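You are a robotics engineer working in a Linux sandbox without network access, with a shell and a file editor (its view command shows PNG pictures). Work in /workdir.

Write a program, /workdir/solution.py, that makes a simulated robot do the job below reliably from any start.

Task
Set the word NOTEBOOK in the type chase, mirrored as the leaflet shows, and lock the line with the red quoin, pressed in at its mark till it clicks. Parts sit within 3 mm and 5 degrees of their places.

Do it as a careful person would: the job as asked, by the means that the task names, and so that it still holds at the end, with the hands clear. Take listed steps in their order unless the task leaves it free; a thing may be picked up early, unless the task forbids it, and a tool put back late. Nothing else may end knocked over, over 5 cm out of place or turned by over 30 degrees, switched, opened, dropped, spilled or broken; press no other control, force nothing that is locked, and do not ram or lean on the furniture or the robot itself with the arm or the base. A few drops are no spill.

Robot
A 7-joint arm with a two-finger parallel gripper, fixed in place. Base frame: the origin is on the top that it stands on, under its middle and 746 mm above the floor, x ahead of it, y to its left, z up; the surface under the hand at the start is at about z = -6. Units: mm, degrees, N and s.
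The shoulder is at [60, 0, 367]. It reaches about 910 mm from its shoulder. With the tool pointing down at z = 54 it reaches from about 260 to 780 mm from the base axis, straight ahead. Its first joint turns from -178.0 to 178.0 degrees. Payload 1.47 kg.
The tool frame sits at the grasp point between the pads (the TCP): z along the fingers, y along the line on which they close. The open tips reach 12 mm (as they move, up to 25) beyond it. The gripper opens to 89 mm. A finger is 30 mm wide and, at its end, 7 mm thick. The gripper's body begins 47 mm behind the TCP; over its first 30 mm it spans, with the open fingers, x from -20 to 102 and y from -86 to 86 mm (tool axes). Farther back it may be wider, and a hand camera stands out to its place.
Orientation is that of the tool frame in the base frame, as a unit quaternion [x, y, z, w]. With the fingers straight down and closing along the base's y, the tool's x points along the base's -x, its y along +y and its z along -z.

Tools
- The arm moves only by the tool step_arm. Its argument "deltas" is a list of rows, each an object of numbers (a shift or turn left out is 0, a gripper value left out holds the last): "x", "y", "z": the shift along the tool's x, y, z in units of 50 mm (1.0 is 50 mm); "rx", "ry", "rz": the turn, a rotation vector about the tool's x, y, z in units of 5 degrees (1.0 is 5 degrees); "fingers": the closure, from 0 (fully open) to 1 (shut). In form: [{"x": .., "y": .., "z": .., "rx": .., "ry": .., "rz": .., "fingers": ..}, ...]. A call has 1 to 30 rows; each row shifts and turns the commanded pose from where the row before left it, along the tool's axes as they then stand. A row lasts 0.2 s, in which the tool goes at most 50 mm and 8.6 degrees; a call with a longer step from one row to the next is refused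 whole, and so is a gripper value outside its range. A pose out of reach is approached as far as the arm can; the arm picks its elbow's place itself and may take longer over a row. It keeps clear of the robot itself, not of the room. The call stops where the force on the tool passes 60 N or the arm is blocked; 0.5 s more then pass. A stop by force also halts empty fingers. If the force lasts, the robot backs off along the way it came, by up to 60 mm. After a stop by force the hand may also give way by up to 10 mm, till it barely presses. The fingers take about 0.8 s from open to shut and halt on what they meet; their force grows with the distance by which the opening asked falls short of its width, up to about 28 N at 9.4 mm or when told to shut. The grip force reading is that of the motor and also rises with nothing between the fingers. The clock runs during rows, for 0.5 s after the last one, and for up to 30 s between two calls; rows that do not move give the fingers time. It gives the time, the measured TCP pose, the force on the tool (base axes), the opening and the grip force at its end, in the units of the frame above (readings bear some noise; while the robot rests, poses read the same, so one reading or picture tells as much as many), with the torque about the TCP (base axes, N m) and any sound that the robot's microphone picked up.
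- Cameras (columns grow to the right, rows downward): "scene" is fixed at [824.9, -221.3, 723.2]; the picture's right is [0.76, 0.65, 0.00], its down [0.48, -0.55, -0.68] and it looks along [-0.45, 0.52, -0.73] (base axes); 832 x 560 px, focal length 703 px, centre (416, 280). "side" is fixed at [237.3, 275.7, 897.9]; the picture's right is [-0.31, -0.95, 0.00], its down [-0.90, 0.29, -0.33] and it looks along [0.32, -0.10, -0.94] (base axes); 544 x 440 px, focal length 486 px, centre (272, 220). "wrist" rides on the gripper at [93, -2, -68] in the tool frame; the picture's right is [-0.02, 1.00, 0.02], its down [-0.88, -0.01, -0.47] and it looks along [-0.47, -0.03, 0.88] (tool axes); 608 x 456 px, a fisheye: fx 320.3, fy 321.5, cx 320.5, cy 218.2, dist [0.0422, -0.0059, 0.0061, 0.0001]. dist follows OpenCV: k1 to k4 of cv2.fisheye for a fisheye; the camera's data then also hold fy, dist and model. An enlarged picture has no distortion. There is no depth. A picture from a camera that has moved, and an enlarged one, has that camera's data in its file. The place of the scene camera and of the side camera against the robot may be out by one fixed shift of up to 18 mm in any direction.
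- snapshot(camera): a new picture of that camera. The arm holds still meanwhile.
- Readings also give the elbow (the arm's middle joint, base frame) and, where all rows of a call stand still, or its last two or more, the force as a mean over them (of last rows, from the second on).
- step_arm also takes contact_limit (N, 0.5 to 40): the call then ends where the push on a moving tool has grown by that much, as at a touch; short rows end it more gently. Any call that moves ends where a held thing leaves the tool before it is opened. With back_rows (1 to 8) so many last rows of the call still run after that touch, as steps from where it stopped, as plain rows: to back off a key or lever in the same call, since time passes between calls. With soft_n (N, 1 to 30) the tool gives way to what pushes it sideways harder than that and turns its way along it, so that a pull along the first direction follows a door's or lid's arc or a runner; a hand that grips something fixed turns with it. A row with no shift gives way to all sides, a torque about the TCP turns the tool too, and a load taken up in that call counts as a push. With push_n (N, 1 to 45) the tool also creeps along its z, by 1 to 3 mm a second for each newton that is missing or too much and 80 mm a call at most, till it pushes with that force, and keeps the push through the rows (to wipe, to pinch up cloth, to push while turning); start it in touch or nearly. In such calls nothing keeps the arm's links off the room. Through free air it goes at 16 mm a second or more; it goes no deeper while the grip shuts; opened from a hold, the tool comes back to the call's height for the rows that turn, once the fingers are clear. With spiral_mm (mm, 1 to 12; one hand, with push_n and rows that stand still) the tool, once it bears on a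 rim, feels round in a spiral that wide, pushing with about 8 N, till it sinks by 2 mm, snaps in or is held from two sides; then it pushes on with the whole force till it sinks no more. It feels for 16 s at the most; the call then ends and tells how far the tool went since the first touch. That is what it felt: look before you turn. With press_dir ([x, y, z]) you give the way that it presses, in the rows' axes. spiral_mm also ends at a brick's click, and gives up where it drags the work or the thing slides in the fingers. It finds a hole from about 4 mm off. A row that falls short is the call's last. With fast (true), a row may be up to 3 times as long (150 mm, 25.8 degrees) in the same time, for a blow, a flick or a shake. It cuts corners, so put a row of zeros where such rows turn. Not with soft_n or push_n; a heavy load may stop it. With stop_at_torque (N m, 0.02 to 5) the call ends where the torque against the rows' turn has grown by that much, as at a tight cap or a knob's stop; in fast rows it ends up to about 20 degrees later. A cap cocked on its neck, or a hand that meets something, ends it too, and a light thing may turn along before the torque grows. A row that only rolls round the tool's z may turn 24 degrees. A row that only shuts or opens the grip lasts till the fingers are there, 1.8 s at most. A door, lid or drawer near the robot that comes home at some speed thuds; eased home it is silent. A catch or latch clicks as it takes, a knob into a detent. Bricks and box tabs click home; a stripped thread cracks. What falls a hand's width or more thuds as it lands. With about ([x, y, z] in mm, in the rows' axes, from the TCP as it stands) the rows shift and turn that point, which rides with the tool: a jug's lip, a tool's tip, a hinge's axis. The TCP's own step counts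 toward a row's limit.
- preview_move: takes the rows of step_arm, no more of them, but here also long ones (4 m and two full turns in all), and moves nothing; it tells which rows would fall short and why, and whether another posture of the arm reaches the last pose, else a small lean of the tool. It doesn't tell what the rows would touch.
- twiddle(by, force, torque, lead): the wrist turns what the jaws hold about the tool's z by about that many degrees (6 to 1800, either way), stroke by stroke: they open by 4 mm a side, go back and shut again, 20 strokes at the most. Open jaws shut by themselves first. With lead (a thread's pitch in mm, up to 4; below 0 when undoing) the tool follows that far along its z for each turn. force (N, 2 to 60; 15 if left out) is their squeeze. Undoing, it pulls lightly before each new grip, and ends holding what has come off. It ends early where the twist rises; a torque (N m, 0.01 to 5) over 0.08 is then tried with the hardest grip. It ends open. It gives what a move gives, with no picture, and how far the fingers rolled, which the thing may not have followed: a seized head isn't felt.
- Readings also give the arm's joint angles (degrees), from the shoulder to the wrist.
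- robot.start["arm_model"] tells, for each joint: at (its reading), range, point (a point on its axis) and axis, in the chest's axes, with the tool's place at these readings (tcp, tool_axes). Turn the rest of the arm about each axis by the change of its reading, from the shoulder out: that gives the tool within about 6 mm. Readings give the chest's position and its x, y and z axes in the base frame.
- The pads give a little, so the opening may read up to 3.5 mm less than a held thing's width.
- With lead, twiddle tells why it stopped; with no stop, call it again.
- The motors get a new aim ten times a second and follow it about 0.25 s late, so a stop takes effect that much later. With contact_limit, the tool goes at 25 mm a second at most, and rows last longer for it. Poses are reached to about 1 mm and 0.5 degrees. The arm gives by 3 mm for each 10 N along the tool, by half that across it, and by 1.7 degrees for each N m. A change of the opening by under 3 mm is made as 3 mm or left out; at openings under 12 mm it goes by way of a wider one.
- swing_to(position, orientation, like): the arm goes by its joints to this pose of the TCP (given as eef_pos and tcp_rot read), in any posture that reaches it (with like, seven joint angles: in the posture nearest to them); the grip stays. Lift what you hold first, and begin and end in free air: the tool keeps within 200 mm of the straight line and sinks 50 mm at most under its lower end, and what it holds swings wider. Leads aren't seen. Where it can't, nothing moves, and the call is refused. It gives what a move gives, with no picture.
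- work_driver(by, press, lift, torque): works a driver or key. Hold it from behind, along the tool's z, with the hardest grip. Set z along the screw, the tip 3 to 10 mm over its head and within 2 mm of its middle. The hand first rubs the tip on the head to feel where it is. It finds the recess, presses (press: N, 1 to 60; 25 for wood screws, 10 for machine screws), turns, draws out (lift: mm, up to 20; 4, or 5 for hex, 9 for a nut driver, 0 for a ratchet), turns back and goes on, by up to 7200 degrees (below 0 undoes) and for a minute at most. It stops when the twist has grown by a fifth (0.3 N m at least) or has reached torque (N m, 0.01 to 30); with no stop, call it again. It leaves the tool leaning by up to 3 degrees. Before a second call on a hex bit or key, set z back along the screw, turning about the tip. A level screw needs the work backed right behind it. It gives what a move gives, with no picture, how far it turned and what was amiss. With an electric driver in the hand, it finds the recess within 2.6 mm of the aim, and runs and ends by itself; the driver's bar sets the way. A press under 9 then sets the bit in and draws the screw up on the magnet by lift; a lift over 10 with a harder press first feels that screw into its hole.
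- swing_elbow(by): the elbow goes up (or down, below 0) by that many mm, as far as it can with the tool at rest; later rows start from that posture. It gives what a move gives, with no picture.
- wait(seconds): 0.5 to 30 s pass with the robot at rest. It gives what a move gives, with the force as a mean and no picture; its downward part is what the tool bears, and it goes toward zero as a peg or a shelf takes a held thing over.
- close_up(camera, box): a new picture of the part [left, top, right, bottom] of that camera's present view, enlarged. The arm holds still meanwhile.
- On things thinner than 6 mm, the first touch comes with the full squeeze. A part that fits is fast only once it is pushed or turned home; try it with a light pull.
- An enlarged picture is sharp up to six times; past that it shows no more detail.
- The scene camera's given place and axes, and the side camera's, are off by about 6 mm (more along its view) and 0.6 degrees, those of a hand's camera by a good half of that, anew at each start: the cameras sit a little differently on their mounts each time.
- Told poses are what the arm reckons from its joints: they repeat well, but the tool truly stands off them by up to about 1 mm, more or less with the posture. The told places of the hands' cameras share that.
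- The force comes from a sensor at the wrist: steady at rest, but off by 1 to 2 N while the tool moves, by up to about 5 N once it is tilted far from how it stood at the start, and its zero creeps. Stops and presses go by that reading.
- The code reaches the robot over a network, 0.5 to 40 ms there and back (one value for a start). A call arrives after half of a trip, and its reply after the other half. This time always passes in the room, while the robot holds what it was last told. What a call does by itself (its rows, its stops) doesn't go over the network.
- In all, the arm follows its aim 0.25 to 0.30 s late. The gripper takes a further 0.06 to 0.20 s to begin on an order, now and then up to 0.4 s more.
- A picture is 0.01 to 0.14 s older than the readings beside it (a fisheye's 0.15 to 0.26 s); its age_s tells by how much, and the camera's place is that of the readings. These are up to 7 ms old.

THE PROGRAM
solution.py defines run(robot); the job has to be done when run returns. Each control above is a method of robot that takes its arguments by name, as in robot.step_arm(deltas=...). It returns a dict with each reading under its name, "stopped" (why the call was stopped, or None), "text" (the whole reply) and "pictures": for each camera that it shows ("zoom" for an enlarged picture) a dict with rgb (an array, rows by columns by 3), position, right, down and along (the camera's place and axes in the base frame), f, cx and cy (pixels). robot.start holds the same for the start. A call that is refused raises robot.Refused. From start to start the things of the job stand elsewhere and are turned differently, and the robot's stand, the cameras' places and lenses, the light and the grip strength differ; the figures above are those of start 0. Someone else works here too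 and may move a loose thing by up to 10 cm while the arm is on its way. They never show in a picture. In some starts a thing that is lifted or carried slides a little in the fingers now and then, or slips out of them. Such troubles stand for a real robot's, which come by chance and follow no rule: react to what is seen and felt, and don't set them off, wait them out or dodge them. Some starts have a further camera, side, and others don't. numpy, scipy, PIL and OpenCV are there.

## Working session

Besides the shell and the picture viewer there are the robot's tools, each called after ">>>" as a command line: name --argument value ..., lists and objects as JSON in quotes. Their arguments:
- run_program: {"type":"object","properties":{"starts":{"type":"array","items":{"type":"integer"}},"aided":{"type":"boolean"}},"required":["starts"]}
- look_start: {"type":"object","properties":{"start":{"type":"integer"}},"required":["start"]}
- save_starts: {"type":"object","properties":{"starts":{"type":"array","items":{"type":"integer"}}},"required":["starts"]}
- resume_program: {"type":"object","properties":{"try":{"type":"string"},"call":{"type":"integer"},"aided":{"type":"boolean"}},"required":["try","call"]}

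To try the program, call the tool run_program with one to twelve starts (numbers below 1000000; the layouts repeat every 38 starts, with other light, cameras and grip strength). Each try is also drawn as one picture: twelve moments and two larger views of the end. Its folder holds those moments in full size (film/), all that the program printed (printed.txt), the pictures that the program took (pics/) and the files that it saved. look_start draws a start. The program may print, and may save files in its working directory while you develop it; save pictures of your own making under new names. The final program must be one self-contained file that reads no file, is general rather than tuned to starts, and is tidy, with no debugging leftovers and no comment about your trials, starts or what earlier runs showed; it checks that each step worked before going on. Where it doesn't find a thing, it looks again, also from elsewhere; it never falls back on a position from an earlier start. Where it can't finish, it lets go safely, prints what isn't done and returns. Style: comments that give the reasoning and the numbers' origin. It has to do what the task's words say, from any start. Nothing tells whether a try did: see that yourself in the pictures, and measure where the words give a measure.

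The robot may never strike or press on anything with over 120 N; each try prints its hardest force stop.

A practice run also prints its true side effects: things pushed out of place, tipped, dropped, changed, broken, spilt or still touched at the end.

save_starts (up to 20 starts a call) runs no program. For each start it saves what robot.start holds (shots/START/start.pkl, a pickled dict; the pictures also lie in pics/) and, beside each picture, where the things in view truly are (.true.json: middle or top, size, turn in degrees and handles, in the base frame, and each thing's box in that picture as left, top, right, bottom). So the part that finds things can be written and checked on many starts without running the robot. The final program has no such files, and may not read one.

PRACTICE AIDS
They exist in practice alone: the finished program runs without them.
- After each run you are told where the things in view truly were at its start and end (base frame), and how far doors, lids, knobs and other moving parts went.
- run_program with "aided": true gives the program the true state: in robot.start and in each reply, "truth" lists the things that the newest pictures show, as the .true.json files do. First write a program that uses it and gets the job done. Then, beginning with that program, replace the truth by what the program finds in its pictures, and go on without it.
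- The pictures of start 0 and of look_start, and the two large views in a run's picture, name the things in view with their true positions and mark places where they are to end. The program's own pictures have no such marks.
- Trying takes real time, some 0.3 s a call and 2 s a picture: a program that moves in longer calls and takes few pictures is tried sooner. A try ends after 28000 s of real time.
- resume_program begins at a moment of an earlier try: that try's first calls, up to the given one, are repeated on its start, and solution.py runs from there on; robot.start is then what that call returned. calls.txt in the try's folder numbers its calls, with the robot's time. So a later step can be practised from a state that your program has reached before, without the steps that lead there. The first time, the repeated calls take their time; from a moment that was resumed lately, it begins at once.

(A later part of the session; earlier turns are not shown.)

```bash
cd /workdir && cat src/60_bench.py src/70_grasp.py
```

```text
# ------------------------------------------------------------------ the bench

SURE = 0.68             # right fits reach 0.75 to 0.95, wrong ones stay under 0.6
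LIKELY = 0.58           # enough for a piece that is half hidden, or whose exact size isn't known


class Bench:
    """What is known of the work place, and the looking that finds it out."""

    def __init__(self, arm):
        self.arm = arm
        self.chase, self.scale, self.foot = None, 1.0, None
        self.trays, self.pieces, self.strangers = [], [], []
        self.homes = {}         # where each letter that the word doesn't need stood at first

    @property
    def ground(self):
        """The chase's frame, lowered onto the table."""
        return self.chase.shifted(-self.scale * TABLE_DEPTH * UP)

    @property
    def rails(self):
        return Box.spanning(self.chase, self.scale * FRAME[0] * BOTH, self.scale * FRAME[1] * BOTH, (-40, 0))

    def layer(self, height):
        return Box.spanning(self.ground if self.chase else Pose(), 2000 * BOTH, 2000 * BOTH, (-100, height))

    def leaflet(self, thickness):
        """The leaflet, up to 350 mm long, leans back by 36 degrees. Unseen, it counts as near and bench-wide."""
        edge, half = self.foot or (self.ground @ Pose([0, 120, 0]), 450)
        return Box.spanning(edge @ Pose(R=turn('x', -36)), (half + 6) * BOTH, (-8, thickness), (0, 350))

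    def obstacles(self, but=None):
        s = self.scale
        plate = Box.spanning(self.chase, s * PLATE[0] * BOTH, s * PLATE[1] * BOTH, (-40, 1 - s * PLATE_DEPTH))
        wall = Box.spanning(self.ground, 2000 * BOTH, (370, 600), (0, 1500))
        # The pockets keep 12 mm from the edges of their tray.
        rims = [Box(tray.pose, tray.half + [-12, -12, RIM_HEIGHT]) for tray in self.trays]
        return [*STAND, self.layer(0), plate, self.rails, self.leaflet(200), wall, *self.trays, *rims,
                *self.strangers, *(piece.bulk for piece in self.pieces if piece is not but)]

    def airspace(self):
        """Obstacles for swings, which stay above any piece, wherever someone may have put it."""
        return self.obstacles() + [self.layer(35)] if self.chase else STAND + [self.layer(60)]

    def look(self, target, radius, eyes, heading=None):
        """A picture of the target from the first of the places eyes that is in reach and has it in sight."""
        tall = STAND + [self.leaflet(200)] if self.foot else STAND
        eyes = [eye for eye in eyes if not any(box.hides(eye, target[None], 8)[0] for box in tall)]
        if self.arm.point_camera(target, eyes, self.airspace(), heading):
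            return self.arm.close_up(target, radius)
        return None

    def screened(self, view, place):
        """The view, knowing what may hide a piece at that place."""
        view = copy.copy(view)
        view.screens = view.screens + [self.rails, *self.trays] + [p for p in self.pieces if 12 < norm(p.pose.p - place) < 70]
        return view

    # -------------------------------------------------------------- the chase

    def find_chase(self):
        spots = sorted((spot_chase(View(picture), (330, 0), 520) for picture in self.arm.robot.start['pictures'].values()),
                       key=lambda spot: -spot[0])
        sweep = [turn('z', bearing) @ [450, 0, 0] for bearing in (0, 35, -35, -65)]
        for place in [pose.p for _, pose in spots] + sweep:
            # From 450 mm up the hand passes over everything on the bench.
            under = unit(place * [1, 1, 0]) * np.clip(norm(place[:2]), 380, 480)
            view = self.look(under, 300, [under + 450 * UP])
            score, rough = spot_chase(view, under, 160) if view else (0, None)
            for pose in (rough, rough @ Pose(R=turn('z', 180))) if score > 0.45 else ():
                if fit_chase([view], pose)[3] > 0.62:
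                    self.chase = snap_chase(view, pose)[0]
                    if self.measure_chase([view]):
                        return
                    self.chase = None
        raise Trouble('the chase was not found')

    def measure_chase(self, views):
        """Views with the hand turned every way, the fingertips and a touch tell the camera's error from the chase's pose."""
        arm, rough = self.arm, self.chase
        outward = unit(rough.p * [1, 1, 0])
        arm.set_opening(20)         # at this opening a fingertip lands on each rail
        for place, heading in (((-110, 0, 200), 0), ((120, 0, 180), 0), ((0, -130, 170), -100), ((0, 30, 220), 80)):
            eyes = [rough(np.multiply(place, share) + rise * UP) for share, rise in ((1, 0), (1, 50), (0.5, 140))]
            views.append(self.look(rough.p, 108, eyes, turn('z', heading) @ outward))
        views = [view for view in views if view]
        self.chase, self.scale, arm.mount, support = fit_chase(views, rough)
        if len(views) < 4 or support < 0.6:
            return False
        self.hover_upright(self.chase([0, -110, 70]))       # the bare table sets the dark fingers off
        fingers = (arm.close_up(arm.tool(15 * UP), 35), arm.tool, arm.opening)
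        rails = self.hover_upright(self.chase((TIP + 40) * UP)).shifted(-40 * UP)
        early = arm.slide(rails.shifted(7 * UP), 5, contact_limit=6)
        touched = not early and arm.slide(rails.shifted(-8 * UP), 1, contact_limit=4)
        arm.settle()
        felt = self.chase.shifted((arm.tool.p - rails.p) * UP)
        arm.slide(rails.shifted(40 * UP))
        if touched:
            self.chase, self.scale, arm.mount, _ = fit_chase(views, felt, fingers)
        return bool(touched)

    def hover_upright(self, place):
        """Brings the TCP there, with the fingers down and closing across the chase."""
        R = self.chase.R @ turn('z', [0, 180]) @ turn('x', 180)
        for i in np.argsort(self.arm.postures(np.tile(place, (2, 1)), R, self.airspace())[1]):
            if self.arm.travel(Pose(place, R[i]), self.airspace()):
                return Pose(place, R[i])
        raise Trouble('the hand cannot get over the chase')

    # -------------------------------------------------------------- the pieces

    def survey(self, attempt=0):
        """Looks over the bench and inspects whatever is new. Each attempt looks from other places."""
        ground, views = self.ground, []
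        aside = turn('z', 110 * attempt) @ [min(45 * attempt, 110), 0, 0]
        for x, y in ((260, 90), (260, -110), (30, -110), (-190, -90), (-190, 110), (30, 90)):
            target = np.array([x, y, 10]) + aside
            eyes = [ground(target * share + height * UP) for share in (1, 0.75, 0.5, 0.2) for height in (400, 470)]
            if self.arm.point_camera(ground(target), eyes, self.airspace()):
                views.append(self.arm.close_up(ground(target), 300))
        # The stand's deck overhangs the table: what lies near it shows only from aside.
        for bearing in (-25, 35):
            target = turn('z', bearing) @ [210, 0, 0]
            views.append(self.look(target, 200, [target * reach + 330 * UP for reach in (1.8, 1.5)]))
        views = [view for view in views if view]
        if not views:
            raise Trouble('the bench cannot be seen')
        if len(self.trays) < 2 or not self.foot:
            self.trays, self.foot = find_trays(views, ground), find_leaflet(views, ground)
        self.account_for([Clues(view, ground, self.trays, self.rails) for view in views])

    def account_for(self, clues):
        """Forgets the pieces that have gone, and inspects one patch after another till all are explained."""
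        def explain(box, margin):
            for each in clues:
                each.explain(box, margin)

        self.pieces = [piece for piece in self.pieces       # those in the channel are checked by close-ups instead
                       if self.rails.distance(piece.pose.p) < 3 or max(each.area_of(piece) for each in clues) > 70]
        self.strangers = [box for each in clues for box in each.bulky if self.leaflet(200).distance(box.pose.p) > 0]
        for box in self.strangers:
            explain(box, 0)
        explain(Box.spanning(self.chase, *np.reshape(MARK[:4], (2, 2)) * self.scale, (0, 1)), 4)
        if self.foot:
            explain(self.leaflet(6), 0)
        for piece in self.pieces:
            explain(piece.bulk, 4)
        for _ in range(40):
            area, spot, red = max((each.strongest() for each in clues), key=lambda patch: patch[0])
            if area < 45:       # a piece's smallest patch has over 100 mm2
                break
            piece = self.inspect(spot, red) if norm(spot[:2]) < 950 else None       # the arm reaches no farther
            if piece:
                self.note(piece)
                explain(piece.bulk, 4)
                explain(Box(Pose(spot), [5, 5, 5]), 0)
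            else:
                self.strangers.append(Box(Pose(spot), [16, 16, 13]))
                explain(self.strangers[-1], 0)
        self.strangers = [box for box in self.strangers if all(box.distance(p.pose.p) > 8 for p in self.pieces)]

    def note(self, piece):
        """Enters a piece, in place of any older entry for it."""
        only_one = piece.kind is not None and WORD.count(piece.kind) < 2
        self.pieces = [other for other in self.pieces if norm(other.pose.p - piece.pose.p) > 11
                       and not (only_one and other.kind == piece.kind)] + [piece]
        if piece.kind in WIDTH and piece.kind not in WORD and piece.upright:
            self.homes.setdefault(piece.kind, piece.pose)

    def forget(self, piece):
        self.pieces = [other for other in self.pieces if other is not piece]

    def look_from(self, spot, bearing, slopes=(38, 25, 12)):
        eyes = [spot + turn('z', bearing + aside) @ turn('y', slope) @ UP * (250 - 1.2 * slope)
                for slope in slopes for aside in (0, 25, -25)]
        view = self.look(spot, 45, eyes)
        return [self.screened(view, spot)] if view else []

    def inspect(self, spot, red):
        """Looks at a spot from more and more sides, till the piece there is known; None if there is none."""
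        views, block = [], None
        for bearing in (-70, 70, 180, 0, 120, -120):
            new = self.look_from(spot, bearing_of(spot) + bearing)
            views += new
            if not new or len(views) < 2:
                continue
            if not red:
                sure, piece = best_fit(standing_letters(views, spot, self.ground.p[2], self.scale), views)
                if sure > SURE and norm(piece.pose.p - spot) < 21:
                    return self.settled(piece, views)
            block = find_cuboid(views, spot, self.scale, red)
            if block and red:
                sure, piece = best_fit(quoin_ends(block, self.scale), views)
                if sure > SURE:
                    return self.settled(piece, views)
            elif block and len(views) > 2:
                return self.read(block, views)
            if len(views) > 3:
                break
        return self.read(block, views) if block and not red else None

    def read(self, block, views):
        """Seeks the glyph on a block's sides. Unread, it is taken to be on the side that could not be seen."""
        def shown(side):
            return max(map(side.facing, views))

        sides = sorted(block_sides(block, self.scale), key=lambda side: -side.pose.R[2, 2])
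        for side in (None, *sides[:3]):
            if side and shown(side) < 0.6:
                views = views + self.look_from(block.pose.p, bearing_of(side.pose.R[:, 2]), (48, 38, 30))
            elif side:
                continue
            sure, piece = best_fit(block_letters(block, views, self.scale), views)
            if sure > SURE:
                return self.settled(piece, views)
        sure, piece = best_fit([next((side for side in sides if shown(side) < 0.45), sides[3])], views)
        return self.settled(piece, views) if sure > LIKELY else None

    @staticmethod
    def settled(piece, views):
        """A piece that nearly rests on a face does so exactly."""
        if piece.pose.angle_to(piece.levelled().pose) > 4:
            return piece
        return fit_piece(piece.levelled(), views, spread=(3, 3, 3, 0.01, 0.01, 8))[0]

    def find_near(self, piece):
        """Inspects the place of a piece afresh, and gives what is there."""
        self.forget(piece)
        seen = self.inspect(piece.pose.p, piece.kind == QUOIN)
        if seen is None:
            raise Trouble(f'{piece.name} is not where it should be')
        self.note(seen)
        return seen

    def recheck(self, piece, view):
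        """Measures a known piece anew; if it is no longer there, forgets it and gives None."""
        sure, seen = find_again(piece, self.screened(view, piece.pose.p))
        self.forget(piece)
        if sure < (SURE if piece.kind else LIKELY):
            return None
        self.note(seen)
        return seen


# ------------------------------------------------------------------ grasps

HOVER = 50.0            # from this far above a piece the camera sees it, and swings clear all pieces
RELEASE = 5.0           # the least change of the opening that surely frees a piece
ROOMY = 11.0            # the same where there is room to spare
LEANS = ticks(62.5, 2.5)        # of the hand about its closing line; beyond these its body meets the table


def risk(gap):
    """Cost of passing something at that gap; the hand arrives within about 0.6 mm of its aim."""
    return np.where(gap > 0.6, 1.5 * np.exp(-np.maximum(gap, 0) / 0.8), np.inf)


def strain(R):
    """Cost of leaning the hand, which brings its body and camera near the table."""
    return 1.5 * (1 + R[:, 2, 2]) ** 2


class Holds:
    """A stack of ways to hold a piece: tool poses in its frame, the width gripped and the area under a pad."""

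    def __init__(self, piece, p, R):
        self.piece, self.p, self.R = piece, p, R
        across = abs(R[:, :, 1]).argmax(1)
        self.width = 2 * piece.bulk.half[across]
        self.area = np.zeros(len(p))
        grid = np.array(list(itertools.product(np.linspace(-1, 1, 41)[1::2], repeat=2)), np.float32)
        for axis in set(across):
            face = np.insert(grid, axis, 0, axis=1) * piece.half.astype(np.float32)
            these = across == axis
            x, z = (R[these, :, k].astype(np.float32) @ face.T - (p * R[:, :, k]).sum(1)[these, None] for k in (0, 2))
            # The rubber ends a millimetre or two short of the finger's outline.
            cover = np.clip(np.minimum(14 - abs(x), TIP - 1.5 - z) + 0.5, 0, 1)
            self.area[these] = cover.mean(1) * 4 * piece.half.prod() / piece.half[axis]

    @classmethod
    def all_for(cls, piece):
        """Across any two faces, at any lean that keeps the hand above it, deep or shallow, centred or not."""
        sides = [*turn('z', [0, 90, 180, 270]), *turn('x', [90, 270])]
        R = np.concatenate([side @ turn('y', np.arange(0, 360, 5)) for side in sides])
        R = R[(piece.pose.R @ R)[:, 2, 2] < -0.25]
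        depths = np.arange(-9, piece.half[2] - 4, 0.75)
        places = np.array([(x, 0, TIP + z) for x in ticks(13, 1) for z in depths])
        middle = abs(R[:, None, :, 1]) * piece.pose.local(piece.bulk.pose.p)
        holds = cls(piece, (middle - places @ R.transpose(0, 2, 1)).reshape(-1, 3), np.repeat(R, len(places), 0))
        return holds[holds.area > 50]

    def __getitem__(self, which):
        part = copy.copy(self)
        part.p, part.R, part.width, part.area = self.p[which], self.R[which], self.width[which], self.area[which]
        return part

    def tools(self, pose):
        return pose(self.p), pose.R @ self.R

    def gaps(self, arm, pose, obstacles, spare):
        """The hand's gap to the obstacles with the piece at pose, while the fingers open by spare."""
        p, R = self.tools(pose)
        obstacles = [box for box in obstacles if box.distance(pose.p) < 260]
        gap = np.zeros(len(p))
        for width in set(self.width):
            these = self.width == width
            gap[these] = arm.hand_gap(p[these], R[these], obstacles, (width - 2, width + spare))
        return gap

    def rests(self, arm):
        """Cost and TCP height for putting the piece down, for each hold and each of the LEANS.

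        The wide pads cannot turn a narrow letter by a full quarter without meeting the table. So
        it may be let go on its edge, well short of its tipping point, and settle onto its foot.
        """
        R, probe = turn('y', 180 + LEANS), Box(Pose(-1050 * UP), [1000] * 3)
        hand = 50 - arm.hand_gap(np.zeros((len(R), 3)), R, [probe], (15, 33))
        up = R[:, 2] @ self.R.transpose(0, 2, 1)
        load = abs(up) @ self.piece.half + (up * self.p[:, None]).sum(-1)
        bearing = abs(up) / self.piece.footing          # it will rest on the face where this is greatest
        tipping = np.divide(*np.moveaxis(np.sort(bearing)[..., 1:], -1, 0))
        turns_left = np.where(bearing.argmax(-1) == 2, 1 - np.sign(up[..., 2]), 1)
        fall = np.maximum(hand + 1 - load, 0)
        return 3 * turns_left + 2 * tipping ** 2 + 4 * tipping ** 6 + 0.7 * fall + strain(R), load + fall


@dataclasses.dataclass
class Grasp:
    square: Pose            # the piece's pose if it were square to the pads, as it mostly is
    hold: Pose              # the tool in that frame
    opening: float
    goal: Pose              # its place in the chase, or None if it has to be put down on the way
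    cost: float


def onward_costs(bench, holds, goals, obstacles):
    """For each hold, the cost of bringing the piece to each of the goals, and (last row) by way of the table."""
    arm, weak = bench.arm, 60 / np.minimum(holds.area, 220) + 1.5 * (50 / holds.area) ** 4
    costs = []
    for goal in goals:
        # In the channel the fingers have room only over the rails.
        able = (abs(holds.R[:, 1, 1]) > 0.9) & (holds.R[:, 2, 2] < -0.5)
        costs.append(np.full(len(weak), np.inf))
        costs[-1][able] = (weak + 1 + holds.R[:, 2, 2])[able] + risk(holds[able].gaps(arm, goal, obstacles, RELEASE) + 0.3)
    # Putting it down adds a move, and the last move still has to follow.
    return np.array(costs + [weak + holds.rests(arm)[0].min(1) + 1.6])


def skews(piece):
    """Square to the piece first. Held askew, by two edges, it can at least be brought into the open."""
    level = [axis for axis in piece.pose.R.T if abs(axis[2]) < 0.5]
    return [angle * UP for angle in (0, 12, -12, 24, -24)] + [
        angle * UP + tilt * axis for angle in (0, 18, -18) for axis in level for tilt in (22, -22)]


def plan_grasps(bench, piece, goals, skew):
    """Workable grasps, best first, with the hand turned from square to the piece by skew (a rotation vector)."""
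    arm, obstacles = bench.arm, bench.obstacles(but=piece)
    pose = Pose(piece.pose.p, spin(skew) @ piece.pose.R)
    holds = Holds.all_for(piece.at(pose))
    diagonal = 2 * piece.half.max() * np.sin(np.radians(norm(skew)))
    tight = risk(holds.gaps(arm, pose, obstacles, diagonal + RELEASE) - 0.3) + 0.2
    holds, tight = holds[np.isfinite(tight)], tight[np.isfinite(tight)]
    if not len(tight):
        return []
    roomy = risk(holds.gaps(arm, pose, obstacles, diagonal + ROOMY) - 0.3)
    opening = holds.width + diagonal + np.where(roomy < tight, ROOMY, RELEASE)
    off_centre = abs((holds.p * holds.R[:, :, 0]).sum(1)) / 300
    costs = np.minimum(tight, roomy) + off_centre + strain(pose.R @ holds.R) + onward_costs(bench, holds, goals, obstacles)
    lean = np.unique(holds.R.round(3).reshape(-1, 9), axis=0, return_inverse=True)[1].ravel()
    grasps = []
    for goal, cost in zip([*goals, None], costs):
        order = np.argsort(cost)[:np.isfinite(cost).sum()]
        best = order[np.unique(lean[order], return_index=True)[1]]      # the best hold at each lean
        if len(best):
            total = cost[best] + 0.1 * arm.postures(*holds[best].tools(pose), obstacles)[1]
            total += 0.1 * arm.postures(*holds[best].tools(goal), obstacles)[1] if goal else 0.1
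            grasps += [Grasp(pose, Pose(holds.p[i], holds.R[i]), opening[i], goal, each)
                       for i, each in zip(best, total) if np.isfinite(each)]
    return sorted(grasps, key=lambda grasp: grasp.cost)


def plan_rests(bench, held):
    """Tool poses that put a piece held so (in the tool's frame) on the table before the chase, best first."""
    arm, obstacles = bench.arm, bench.obstacles()
    spots = bench.ground(np.array([(x, y, 0) for x in range(-160, 301, 20) for y in (-140, -170, -200, -230)]))
    room = np.minimum(np.min([box.distance(spots + 15 * UP) for box in STAND + bench.strangers + bench.pieces], 0), 110)
    # The farther the fingers are to point outward, the farther from the base the spot has to be.
    spots = spots[[np.argmin(abs(norm(spots[:, :2]) - radius) / 2 + abs(bench.chase.local(spots)[:, 1] + 170) / 5 - room)
                   for radius in (450, 530, 610)]]
    hold = held.pose.inverse()
    (cost,), (height,) = Holds(held, hold.p[None], hold.R[None]).rests(arm)
    bands = np.digitize(LEANS, (-44, -24, 24, 44))
    leans = [np.where(bands == band, cost, np.inf).argmin() for band in set(bands)]
    lean, yaw, spot = np.transpose(list(itertools.product(leans, range(0, 360, 30), range(len(spots)))))
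    p, R = spots[spot] + np.outer(height[lean], UP), turn('z', yaw) @ turn('y', 180 + LEANS[lean])
    total = cost[lean] + 0.1 * spot + 0.3 * arm.postures(p, R, obstacles)[1]
    total[arm.hand_gap(p, R, obstacles, (arm.opening, arm.opening + 12)) < 0.5] = np.inf
    return [Pose(p[i], R[i]) for i in np.argsort(total)[:np.isfinite(total).sum()]]
```

```bash
cd /workdir && cat src/80_job.py; cat dev/debug.py
```

```text
# ------------------------------------------------------------------ the job

PARTS = [*WORD, QUOIN]      # in the leaflet's order: from the far end of the chase toward the red mark


def sits(piece, place):
    """Within the 3 mm and 5 degrees allowed, less the error of measuring; the quoin may stand proud till pressed."""
    slack = [2.5, 2, 9 if piece.kind == QUOIN else 2]
    return (abs(place.local(piece.pose.p)) < slack).all() and place.angle_to(piece.pose) < 4.5


def span(load):
    """The width of a piece, given in the tool's frame, between the pads."""
    return 2 * abs(load.pose.R[1]) @ load.bulk.half


class Compositor:
    """Sets one part after another, and looks again whenever a step has not worked out."""

    def __init__(self, robot):
        self.arm = Arm(robot)
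        self.bench = Bench(self.arm)
        self.locked = False

    # -------------------------------------------------------------- the line

    def places(self, index):
        """The poses in which that part is rightly set."""
        if PARTS[index] == QUOIN:
            x, height = -sum(map(WIDTH.get, WORD)) / 2, QUOIN_SIZE[2]       # the middle of the gap that is left
        else:
            x, height = CHANNEL[0] - sum(map(WIDTH.get, WORD[:index])) - WIDTH[WORD[index]] / 2, BODY
        place = self.bench.chase @ Pose(self.bench.scale * np.array([x, 0, height / 2 - CHANNEL_DEPTH]))
        return [place @ Pose(R=turn('z', yaw)) for yaw in ((0, 180) if PARTS[index] in SYMMETRIC else (0,))]

    def line(self):
        """The pieces that are set, up to the first that is not."""
        line = []
        for index, kind in enumerate(PARTS):
            line += [piece for piece in self.bench.pieces
                     if piece.kind == kind and any(sits(piece, place) for place in self.places(index))][:1]
            if len(line) == index:
                break
        return line

    def proofread(self):
        """Measures the whole line anew from above."""
        bench = self.bench
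        if self.line():
            view = bench.look(bench.chase.p, 95, [bench.chase([x, y, 215]) for x in (0, -50, 50) for y in (-50, -100)])
            if view is None:
                raise Trouble('the line cannot be seen')
            for piece in self.line():
                if bench.recheck(piece, view) is None:
                    bench.find_near(piece)

    def upset_spares(self):
        """Spare letters that were tipped, or twisted where they stand, as by a piece that fell on them."""
        homes = self.bench.homes
        return [piece for piece in self.bench.pieces if piece.kind in homes and (
            not piece.upright or norm(piece.pose.p - homes[piece.kind].p) < 20 < piece.pose.angle_to(homes[piece.kind]))]

    def check_spares(self):
        bench = self.bench
        for piece in [piece for piece in bench.pieces if piece.kind in bench.homes]:
            for view in bench.look_from(piece.pose.p, bearing_of(piece.pose.p), (25, 12, 38)):
                if bench.recheck(piece, view) is None:
                    bench.find_near(piece)

    # -------------------------------------------------------------- picking and placing

    def approach(self, piece, goals):
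        """Brings the hand over the piece for the best grasp that can be carried out; gives it and the way up."""
        arm, bench = self.arm, self.bench
        for skew in skews(piece):
            for grasp in plan_grasps(bench, piece, [] if skew.any() else goals, skew)[:24]:
                tool = grasp.square @ grasp.hold
                along_pads = unit(UP - tool.R[:, 1] * tool.R[2, 1])
                way = arm.way_up(tool, along_pads, HOVER, bench.obstacles(but=piece), grasp.opening)
                if way is not None and arm.travel(tool.shifted(way), bench.airspace()) and arm.can_follow([tool]):
                    return grasp, way
        raise OutOfReach(f'no way to grip {piece.name}')

    def pick(self, piece, goals):
        """Takes the piece up; gives that one of the goals which this hold can reach, or None."""
        arm, bench = self.arm, self.bench
        grasp, way = self.approach(piece, goals)
        arm.set_opening(grasp.opening)
        seen = bench.recheck(piece, arm.close_up(piece.pose.p, 38))
        if seen is None:
            raise Trouble(f'{piece.name} is not where it was')
        if norm(seen.pose.p - piece.pose.p) > 2 or seen.pose.angle_to(piece.pose) > 4:
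            raise Moved()
        tool = seen.pose @ piece.pose.inverse() @ grasp.square @ grasp.hold
        bench.forget(seen)
        arm.slide(tool.shifted(0.75 * way))
        if arm.slide(tool, 5, contact_limit=6) and norm(arm.tool.p - tool.p) > 1.5:
            raise Trouble('the fingers met something on their way down')
        arm.set_opening(0)
        # Fingers that came askew may have turned it more or less square. The pads give by up to 3.5 mm.
        square = grasp.hold.inverse()
        skew = spin_of(grasp.hold.R @ tool.R.T @ seen.pose.R)
        load = min((piece.at(square @ Pose(R=spin(share * skew))) for share in np.linspace(0, 1, 7)),
                   key=lambda load: abs(span(load) - 1 - arm.opening))
        if not -4 < arm.opening - span(load) < 2:
            arm.set_opening(grasp.opening)
            raise Trouble(f'the fingers did not shut squarely on {piece.name}')
        arm.load = load
        self.lift()
        return grasp.goal

    def lift(self):
        """Raises hand and load till they are clear above the set type."""
        arm, bench = self.arm, self.bench
        rise = 22 - arm.hand_gap(arm.aim.p[None], arm.aim.R[None], [bench.layer(40)], load=arm.load)[0]
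        if rise > 7:
            free = arm.aim.shifted(6 * UP)      # out of a tray's pocket
            way = arm.way_up(free, UP, rise - 6, STAND, arm.opening, arm.load)
            if way is None or way[:2].any():
                arm.slide(free, 3)
            if way is not None and arm.slide(free.shifted(way), 12):
                raise Trouble('the hand did not get clear')

    def measure_load(self):
        """Looks at how the piece sits between the pads; True if it has slid or turned there."""
        arm, before = self.arm, self.arm.load.pose
        view = arm.close_up(arm.tool(before.p), 36)
        if arm.opening < 8:
            raise Trouble(f'{arm.load.name} slipped out of the fingers')
        sure, seen = find_again(arm.load.at(arm.tool @ before), view, arm.tool)
        if sure < LIKELY:
            raise Trouble(f'{arm.load.name} cannot be made out in the fingers')
        pose = arm.tool.inverse() @ seen.pose
        # The flat pads allow only a slide along them and a turn about their normal.
        slide, swivel = (pose.p - before.p) * [1, 0, 1], spin_of(pose.R @ before.R.T)[1]
        arm.load = arm.load.at(Pose(before.p + slide, turn('y', swivel) @ before.R))
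        return abs(swivel) > 4 or norm(slide) > 1.5

    def release(self, piece, spare):
        """Lets go of the load, which should then rest as piece does; gives it as it is seen."""
        arm, bench = self.arm, self.bench
        arm.set_opening(span(arm.load) + spare)
        arm.load = None
        bench.note(piece)
        arm.slide(arm.aim.shifted(HOVER * UP), 12)
        seen = bench.recheck(piece, arm.close_up(piece.pose.p, 38))
        return seen if seen and seen.kind else bench.find_near(seen or piece)

    def put_down(self, look=True):
        """Rests the load on free table, as nearly upright as this hold allows."""
        arm, bench = self.arm, self.bench
        for _ in range(4):
            for tool in plan_rests(bench, arm.load)[:60:3]:
                if arm.travel(tool.shifted((HOVER + 10) * UP), bench.airspace()) and arm.can_follow([tool]):
                    break
            else:
                raise Trouble(f'no place to put {arm.load.name} down')
            if not (look and self.measure_load()):
                break
        piece = arm.load.at(tool @ arm.load.pose).levelled()
        piece.pose.p[2] = bench.ground.p[2] + abs(piece.pose.R[2]) @ piece.half
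        arm.slide(tool.shifted(40 * UP))
        arm.slide(tool.shifted(3 * UP), 5, contact_limit=6)
        arm.slide(tool.shifted(-4 * UP), 1, contact_limit=3)
        self.release(piece, ROOMY)

    def insert(self, place):
        """Lowers the load into its place and pushes a letter up to the line; False if the hold won't do."""
        arm, bench, kind = self.arm, self.bench, self.arm.load.kind
        along, across, _ = bench.chase.R.T
        if not arm.travel((place @ arm.load.pose.inverse()).shifted(42 * UP), bench.airspace()):
            return False
        self.measure_load()
        tool = place @ arm.load.pose.inverse()
        # If the fingers meet the rails up to 3 mm early, it sinks the rest of the way by itself.
        gap = arm.hand_gap(tool.p[None] + 3 * UP, tool.R[None], bench.obstacles(), (arm.opening, arm.opening + RELEASE))[0]
        if gap < -0.3 or not arm.can_follow([tool.shifted(28 * UP), tool]):
            return False
        lead = 3 if kind in WORD else 0         # a letter goes down clear of its neighbour
        arm.slide(tool.shifted(28 * UP - lead * along))
        for aside in (0, 1, -1):
            entry = tool.shifted(aside * across - lead * along)
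            if not arm.slide(entry.shifted((CHANNEL_DEPTH + 4) * UP), 4, contact_limit=8):
                arm.slide(entry.shifted(-2 * UP), 1.3, contact_limit=6)
            arm.settle()
            proud = arm.tool.p[2] - tool.p[2]
            # Stopped this far under the rails' top, it is inside; it may have slid in the fingers on the way.
            if proud < CHANNEL_DEPTH - 4:
                break
            arm.slide(arm.aim.shifted(5 * UP))
        else:
            raise Trouble(f'{kind} does not go down into its place')
        if lead:
            arm.slide(tool.shifted(1.5 * along + aside * across + (proud + 0.3) * UP), 0.8, contact_limit=4)
        seen = self.release(arm.load.at(place.shifted(proud * UP) if kind == QUOIN else place), RELEASE)
        if not sits(seen, place):
            raise Trouble(f'{kind} does not sit in its place')
        return True

    def press_quoin(self, quoin):
        """Presses on the quoin's head with the shut fingertips, harder and harder, till it clicks."""
        arm, bench, home = self.arm, self.bench, self.places(len(WORD))[0]
        tool = bench.hover_upright(quoin.pose(quoin.half * UP) + (TIP + 25) * UP).shifted(-25 * UP)
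        arm.set_opening(0)
        arm.slide(tool.shifted(5 * UP), 5, contact_limit=6)
        arm.slide(tool.shifted(-10 * UP), 1, contact_limit=4)
        for force in (10, 20, 30, 38, 45, 45):      # push fits take up to 42 N
            arm.call('step_arm', deltas=[{}] * 6, push_n=force)
            if arm.clicked:
                break
        arm.aim = arm.tool
        proud = arm.tool.p[2] - TIP - quoin.half[2] - home.p[2]
        arm.slide(tool.shifted(30 * UP))
        bench.note(quoin.at(Pose([*quoin.pose.p[:2], home.p[2] + max(proud, 0)], quoin.pose.R)))
        self.locked = arm.clicked and proud < 2
        if not self.locked:
            raise Trouble('the quoin did not click home')

    # -------------------------------------------------------------- the sequence

    def advance(self, kind, goals):
        """Makes one move toward bringing a piece of that kind to one of the goals."""
        bench, line = self.bench, self.line()
        loose = sorted((piece for piece in bench.pieces if piece not in line),
                       key=lambda piece: norm(piece.pose.p - bench.chase.p))
        on_chase = [piece for piece in loose if bench.rails.distance(piece.pose.p - 20 * UP) < 3]
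        if self.locked:         # nothing is pulled out of a locked line
            loose, on_chase = [piece for piece in loose if piece not in on_chase], []
        wanted = [piece for piece in loose if piece.kind == kind]
        choice = on_chase or wanted + [piece for piece in loose if piece.kind is None]
        if not choice:
            raise Trouble(f'{kind} was not found')
        # Failing those, another part of the job may be in the hand's way.
        beside = [piece for piece in loose if piece.kind in PARTS and 0 < norm(piece.pose.p - choice[0].pose.p) < 60]
        for piece in choice + beside:
            try:
                place = self.pick(piece, goals if piece in wanted else [])
            except OutOfReach:
                continue
            except Moved:
                return
            self.arm.clicked = False
            if place is None or not self.insert(place):
                self.put_down()
            elif len(self.line()) == len(WORD):
                self.proofread()        # once the quoin is in, no letter can be mended
            return
        bench.forget(choice[0])
        raise Trouble(f'no way to grip {choice[0].name}')

    def let_go(self):
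        """Frees the hand after a trouble: what it still holds goes down on the table."""
        arm = self.arm
        if arm.load:
            arm.set_opening(0)
            if arm.opening < 8:
                arm.load = None
        self.lift()
        if arm.load:
            try:
                self.measure_load()
            except Trouble:
                self.put_down(look=False)
            else:
                self.put_down()

    def retire(self):
        """Leaves the hand empty and clear of the work."""
        arm = self.arm
        with contextlib.suppress(Trouble):
            self.let_go()
        if arm.load:        # with no better place for it, it goes straight down till it touches
            arm.slide(arm.aim.shifted((self.bench.ground.p - arm.aim.p) * UP), 3, contact_limit=3)
            arm.set_opening(arm.opening + RELEASE)
            arm.load = None
            self.lift()

    def step(self):
        """Does the next thing that is needed; True once all is done and checked."""
        line, upset = self.line(), self.upset_spares()
        if not self.locked and len(line) < len(PARTS):
            self.advance(PARTS[len(line)], self.places(len(line)))
        elif not self.locked:
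            self.press_quoin(line[-1])
        elif upset:
            self.advance(upset[0].kind, [self.bench.homes[upset[0].kind]])
        else:
            self.check_spares()
            self.proofread()
            if len(self.line()) < len(PARTS):
                raise Trouble('the locked line does not look right')
            return not self.upset_spares()
        return False

    def work(self):
        troubles, unsure = 0, True
        self.arm.unwind()
        self.bench.find_chase()
        for _ in range(60):     # nine parts of up to three moves each, and as many again for mishaps
            try:
                if unsure:
                    self.let_go()
                    self.proofread()
                    self.bench.survey(troubles)
                    unsure = False
                if self.step():
                    return
            except Trouble as trouble:
                troubles, unsure = troubles + 1, True
                if troubles > 12:
                    raise
                print(f'Looking again: {trouble}.')
        raise Trouble('too many moves')


def run(robot):
    compositor = Compositor(robot)
    try:
        compositor.work()
        print('NOTEBOOK is set and the quoin has clicked home.')
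    except Trouble as trouble:
        left = PARTS[len(compositor.line()):] + ['pressing the quoin home'] * (not compositor.locked)
        print(f'Gave up: {trouble}. Not done: {", ".join(left) or "putting a spare letter back"}.')
        compositor.retire()

# ---- development wrapper
import pickle,time,traceback,os
_run=run
def run(robot):
    global find_again,best_fit,plan_grasps
    np.set_printoptions(precision=1,suppress=True,linewidth=200)
    log=open('log.txt','w'); N=[0]; PICS={}; EV=[]; t0=time.time(); S={}
    def L(*a): print(*a,file=log,flush=True)
    def loc(p):
        b=S.get('c') and S['c'].bench
        return b.chase.local(p) if b and b.chase else np.array(p)
    def pcs(p): return p and f"{p.kind} at {loc(p.pose.p)} yaw {(p.pose.yaw-S['c'].bench.chase.yaw+180)%360-180:.1f} tilt {np.degrees(np.arccos(np.clip(p.pose.R[2,2],-1,1))):.0f}"
    def tr(p):
        T=[t for t in S.get('truth') or [] if 'centre' in t]
        if not T or not p: return ''
        t=min(T,key=lambda t:norm(p.bulk.pose.p-t['centre']))
        return f"TRUE {t['name'].split()[1]} err {loc(p.bulk.pose.p)-loc(t['centre'])} tilt {t.get('tilt')}"
    def pk(p): return p and (p.kind,p.pose.p,p.pose.R,p.scale,p.half)
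    class W:
        def __getattr__(s,n):
            f=getattr(robot,n)
            if n in ('start','Refused'): return f
            def g(**k):
                N[0]+=1
                try: r=f(**k)
                except robot.Refused as e: L(f'  #{N[0]}',n,'REFUSED',e,k.get('like') and (np.round(k['like']),loc(k['position']))); raise
                if n=='close_up':
                    p=dict(r['pictures']['zoom']); p['rgb']=cv2.imencode('.jpg',p['rgb'],[1,96,cv2.IMWRITE_JPEG_SAMPLING_FACTOR,cv2.IMWRITE_JPEG_SAMPLING_FACTOR_444])[1]; PICS[N[0]]=p; S['pic']=N[0]; L(f'  #{N[0]} pic'); S['truth']=p['truth']=r.get('truth')
                elif n=='preview_move':
                    if 'fall short' in r['text']: L(f'  #{N[0]}',r['text'][:300])
                else:
                    o={a:b for a,b in k.items() if a not in('deltas','like','orientation','position','seconds')}
                    snd=[l for l in r['text'].split('\n') if any(w in l.lower() for w in ('sound','click','thud','heard','microph'))]
                    L(f"  #{N[0]} {n[:5]} t{r['time_s']:.0f} {loc(r['eef_pos'])} F{loc(r['wrist_force'])-loc([0,0,0])} o{r['opening']} g{r['grip_force']}",o or '',r['stopped'] or '',snd or '',np.round(r['joint angles']) if n=='swing_to' else '')
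                return r
            return g
    def wrap(cls,name,post=None):
        f=getattr(cls,name)
        def g(s,*a,**k):
            L('>',name,*[pcs(x) if isinstance(x,Piece) else loc(x.p) if isinstance(x,Pose) else loc(x) if isinstance(x,np.ndarray) else x for x in a if not isinstance(x,(list,View))])
            try: r=f(s,*a,**k)
            except Trouble as e: L('! TROUBLE in',name,repr(e)); raise
            if post: L('<',name,post(s,r))
            return r
        setattr(cls,name,g)
    i0=Compositor.__init__
    def init(s,r): i0(s,r); S['c']=s
    Compositor.__init__=init
    for n in ('pick','put_down','insert','press_quoin','let_go','proofread','check_spares'): wrap(Compositor,n)
    m0=Compositor.measure_load
    def ml(s):
        a=s.arm.load.pose; r=m0(s); b=s.arm.load.pose; L('= load',b.p,'shift',b.p-a.p,'turn',round(a.angle_to(b),1)); return r
    Compositor.measure_load=ml
    wrap(Bench,'inspect',lambda s,r:pcs(r)); wrap(Bench,'survey',lambda s,r:([p.kind for p in s.pieces],[(loc(b.pose.p),b.half) for b in s.strangers+s.trays],s.foot and (loc(s.foot[0].p),s.foot[1])))
    wrap(Bench,'find_chase',lambda s,r:(s.chase.p,round(s.chase.yaw,2),round(s.scale,4),s.arm.mount))
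    fa,bf,pg=find_again,best_fit,plan_grasps
    def best_fit(g,v,**k):
        r=bf(g,v,**k)
        if not k: L('= fit',len(g),len(v),round(r[0],2),pcs(r[1]),tr(r[1]))
        return r
    def find_again(p,v,tool=None):
        fr,a,b=(tool.R@turn('x',90),14,36) if tool else (np.eye(3),8,21)
        r=fa(p,v,tool); L('= again',S['pic'],round(r[0],2),pcs(r[1]),'d',r[1] and loc(r[1].pose.p)-loc(p.pose.p),tr(r[1]))
        EV.append((S['pic'],pk(p),pk(r[1]),r[0],fr,a,b,[(x.pose.p,x.pose.R,x.half) for x in v.screens])); return r
    def plan_grasps(b,p,goals,sk):
        t=time.process_time(); r=pg(b,p,goals,sk)
        for g in r[:1]:
            h=g.hold.inverse(); L('= plan',len(r),'cost',round(g.cost,2),'direct' if g.goal else 'table','piece in tool',h.p,'area',Holds(p,g.hold.p[None],g.hold.R[None]).area,'open',round(g.opening,1),'lean',round(np.degrees(np.arccos(min(1,-(g.square.R@g.hold.R)[2,2])))),'skew',round(norm(sk)),'cpu',round(time.process_time()-t,1))
        return r
    try: _run(W())
    finally:
        b=S['c'].bench
        if b.chase: pickle.dump(dict(pics=PICS,ev=EV,chase=(b.chase.p,b.chase.R),scale=b.scale,mount=b.arm.mount,pieces=[pk(p) for p in b.pieces],trays=[(x.pose.p,x.pose.R,x.half) for x in b.trays],foot=b.foot and (b.foot[0].p,b.foot[0].R,b.foot[1])),open('data.pkl','wb'))
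        L('real',round(time.time()-t0),'cpu',round(time.process_time()))
```

```bash
cd /workdir && grep -v '^  #' runs/020_start2032/log.txt | cut -c1-190 | grep -n -B3 -A3 'TRUE d' | head -120
```

```text
22-= fit 5 2 0.98 T at [ 244.1 -168.8  -22.5] yaw 108.7 tilt 1 TRUE t err [0.7 1.6 0.5] tilt 0
23-< inspect T at [ 244.  -168.9  -22.5] yaw 108.5 tilt 0
24-> inspect [-156.5   62.1  -12.2] False
25:= fit 1 2 0.7 O at [-167.3   62.3  -15.1] yaw 86.8 tilt 4 TRUE d err [-0.8 -0.2 -1.2] tilt 0
26-< inspect O at [-167.3   62.3  -15.1] yaw 86.8 tilt 4
27-> inspect [233.4  85.8 -12.8] False
28-= fit 5 2 0.98 O at [237.9  90.2 -12.4] yaw 92.5 tilt 0 TRUE o err [-0.1  1.3  0.5] tilt 0
--
87-= again 260 0.98 B at [ 3.3 -0.  -0.2] yaw -0.5 tilt 0 d [-0.6 -0.   0.1] TRUE b err [-0.7  1.5 -0.3] tilt 0
88-> pick O at [-167.3   62.3  -15.1] yaw 86.8 tilt 4
89-= plan 114 cost 0.84 direct piece in tool [ 9.  -0.  27.6] area [103.9] open 32.5 lean 4 skew 0 cpu 1.8
90:= again 265 0.7 O at [-166.9   62.1  -15.1] yaw 84.7 tilt 4 d [ 0.4 -0.2  0.1] TRUE d err [-0.4 -0.4 -1.2] tilt 0
91-> insert [-13.7   0.   -0.3]
92:= again 272 0.76 O at [-17.    0.6  38.7] yaw -0.3 tilt 1 d [-3.2  0.4 -3.5] TRUE d err [-4.1  1.5 -4.3] tilt 4
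93-= load [ 5.8 -0.  31.2] shift [-3.2  0.   3.5] turn 1.3
94-> put_down
95:= again 276 0.78 O at [ -17.  -171.6   37. ] yaw -32.2 tilt 1 d [-0.8  0.6 -1.2] TRUE d err [-3.9  4.4 -6. ] tilt 3
96-= load [ 4.9 -0.  32.4] shift [-0.9  0.   1.2] turn 0.6
97:= again 280 0.76 O at [ -16.7 -171.4   38.4] yaw -32.2 tilt 1 d [0.3 0.4 0.7] TRUE d err [-3.6  4.5 -5.7] tilt 3
98-= load [ 4.9 -0.  31.7] shift [ 0.   0.  -0.7] turn 0.3
99:= again 287 0.7 O at [ -14.  -174.   -22.3] yaw -30.6 tilt 0 d [ 3.1 -2.1 -0. ] TRUE d err [ 1.  -1.1  1.7] tilt 0
100-> pick O at [ -14.  -174.   -22.3] yaw -30.6 tilt 0
101-= plan 121 cost 0.8 direct piece in tool [ 9.   0.  27.6] area [103.9] open 32.5 lean 0 skew 0 cpu 1.9
102:= again 292 0.65 O at [ -13.4 -173.4  -22.3] yaw -23.6 tilt 0 d [ 0.5  0.6 -0.1] TRUE d err [ 1.5 -0.5  1.6] tilt 0
103-! TROUBLE in pick Trouble('O is not where it was')
104-> let_go
105-> proofread
--
110-= again 295 0.94 B at [ 3.4  0.7 -0.1] yaw -0.8 tilt 0 d [0.  0.7 0.1] TRUE b err [-0.7  2.2 -0.2] tilt 0
111-> survey 1
112-> inspect [ -12.9 -169.7  -20.2] False
113:= fit 1 2 0.65 O at [ -15.  -172.6  -25.4] yaw 138.9 tilt 1 TRUE d err [-0.1  0.3 -1.5] tilt 0
114:= fit 1 3 0.7 O at [ -14.8 -173.   -25. ] yaw 147.5 tilt 1 TRUE d err [ 0.2 -0.1 -1.1] tilt 0
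115-< inspect O at [ -14.9 -173.   -25. ] yaw 147.5 tilt 0
116-< survey (['quoin', 'K', 'L', 'O', 'O', 'A', 'P', 'N', 'O', 'T', 'E', 'B', 'O'], [(array([418.1, 337.1, -33.2]), array([ 45.,  45., 260.])), (array([-213. ,   30.8,  -30.4]), array([81. , 71
117-> pick O at [ -14.9 -173.   -25. ] yaw 147.5 tilt 0
118-= plan 121 cost 0.92 direct piece in tool [ 9.  -0.  27.6] area [103.9] open 32.5 lean 0 skew 0 cpu 2.0
119:= again 333 0.72 O at [ -14.8 -172.3  -25.1] yaw 154.6 tilt 0 d [ 0.   0.7 -0.1] TRUE d err [ 0.1  0.6 -1.2] tilt 0
120-! TROUBLE in pick Moved()
121-> pick O at [ -14.8 -172.3  -25.1] yaw 154.6 tilt 0
122-= plan 120 cost 0.8 direct piece in tool [ 9.   0.  27.6] area [103.9] open 32.5 lean 0 skew 0 cpu 1.8
123:= again 338 0.73 O at [ -14.8 -172.3  -25.2] yaw 155.9 tilt 0 d [-0.   0.  -0.1] TRUE d err [ 0.1  0.6 -1.3] tilt 0
124-> insert [-13.7   0.   -0.3]
125:= again 345 0.77 O at [-11.4  -2.   43.5] yaw -179.7 tilt 0 d [ 2.1 -0.8  1.3] TRUE d err [ 0.5 -0.1  0.4] tilt 0
126-= load [11.1  0.  26.3] shift [ 2.1  0.  -1.3] turn 0.4
127:= again 355 0.7 O at [-13.7  -0.7  -0.3] yaw -179.6 tilt 0 d [-0.1 -0.7 -0.1] TRUE d err [0.2 0.1 0.6] tilt 0
128-> pick O at [237.8  90.3 -12.4] yaw 92.5 tilt 0
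129-= plan 78 cost 0.82 direct piece in tool [ 8.  -0.  27.6] area [111.1] open 32.5 lean 0 skew 0 cpu 2.5
130-= again 360 0.99 O at [238.1  90.4 -12.4] yaw 92.6 tilt 0 d [0.3 0.1 0. ] TRUE o err [0.1 1.4 0.5] tilt 0
--
145-= again 403 0.99 T at [34.1  0.4 -0.2] yaw -0.2 tilt 0 d [ 0.1 -0.2 -0.1] TRUE t err [-0.   2.2 -0.3] tilt 0
146-= again 403 0.95 E at [19.1  0.4 -0.2] yaw -0.2 tilt 0 d [ 0.1 -0.2 -0. ] TRUE e err [-0.   1.5 -0.3] tilt 0
147-= again 403 0.93 B at [ 3.7  0.5 -0.1] yaw -0.1 tilt 0 d [ 0.3 -0.2 -0. ] TRUE b err [-0.4  1.  -0.2] tilt 0
148:= again 403 0.72 O at [-14.5  -0.6  -0.4] yaw 179.4 tilt 0 d [-0.7  0.1 -0.1] TRUE d err [-0.5  0.2  0.5] tilt 0
149-= again 403 0.94 O at [-33.9   0.3  -0.2] yaw -179.6 tilt 0 d [-0.3  0.  -0.1] TRUE o err [ 0.   1.3 -0.3] tilt 0
150-= again 403 0.96 K at [-52.3   0.3  -0.1] yaw -0.1 tilt 0 d [ 0.2  0.4 -0. ] TRUE k err [-0.3  1.5 -0.2] tilt 0
151-> pick quoin at [ 58.9 133.2 -25.7] yaw 36.6 tilt 90
--
177-= again 471 0.94 T at [34.4  0.2 -0.2] yaw 0.1 tilt 0 d [ 0.4 -0.2 -0. ] TRUE t err [ 0.3  1.9 -0.3] tilt 0
178-= again 471 0.95 E at [19.5  0.2 -0.2] yaw 0.2 tilt 0 d [ 0.4 -0.2  0. ] TRUE e err [ 0.4  1.4 -0.3] tilt 0
179-= again 471 0.93 B at [ 4.1  0.3 -0. ] yaw -0.2 tilt 0 d [ 0.4 -0.2  0.1] TRUE b err [-0.   0.9 -0.1] tilt 0
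180:= again 471 0.71 O at [-13.7  -0.6  -0.4] yaw -178.3 tilt 0 d [ 0.7 -0.1 -0. ] TRUE d err [0.2 0.1 0.5] tilt 0
181-= again 471 0.96 O at [-33.4   0.4  -0.3] yaw 179.8 tilt 0 d [ 0.5  0.1 -0.1] TRUE o err [ 0.5  1.4 -0.4] tilt 0
182-= again 471 0.95 K at [-52.    0.5  -0.1] yaw -0.4 tilt 0 d [ 0.3  0.3 -0.1] TRUE k err [-0.1  0.8 -0.2] tilt 0
183-= again 471 0.98 quoin at [-69.5   0.5   7.1] yaw -0.5 tilt 0 d [-0.4  0.4  0. ] TRUE quoin err [0.4 1.  0.1] tilt 0
```

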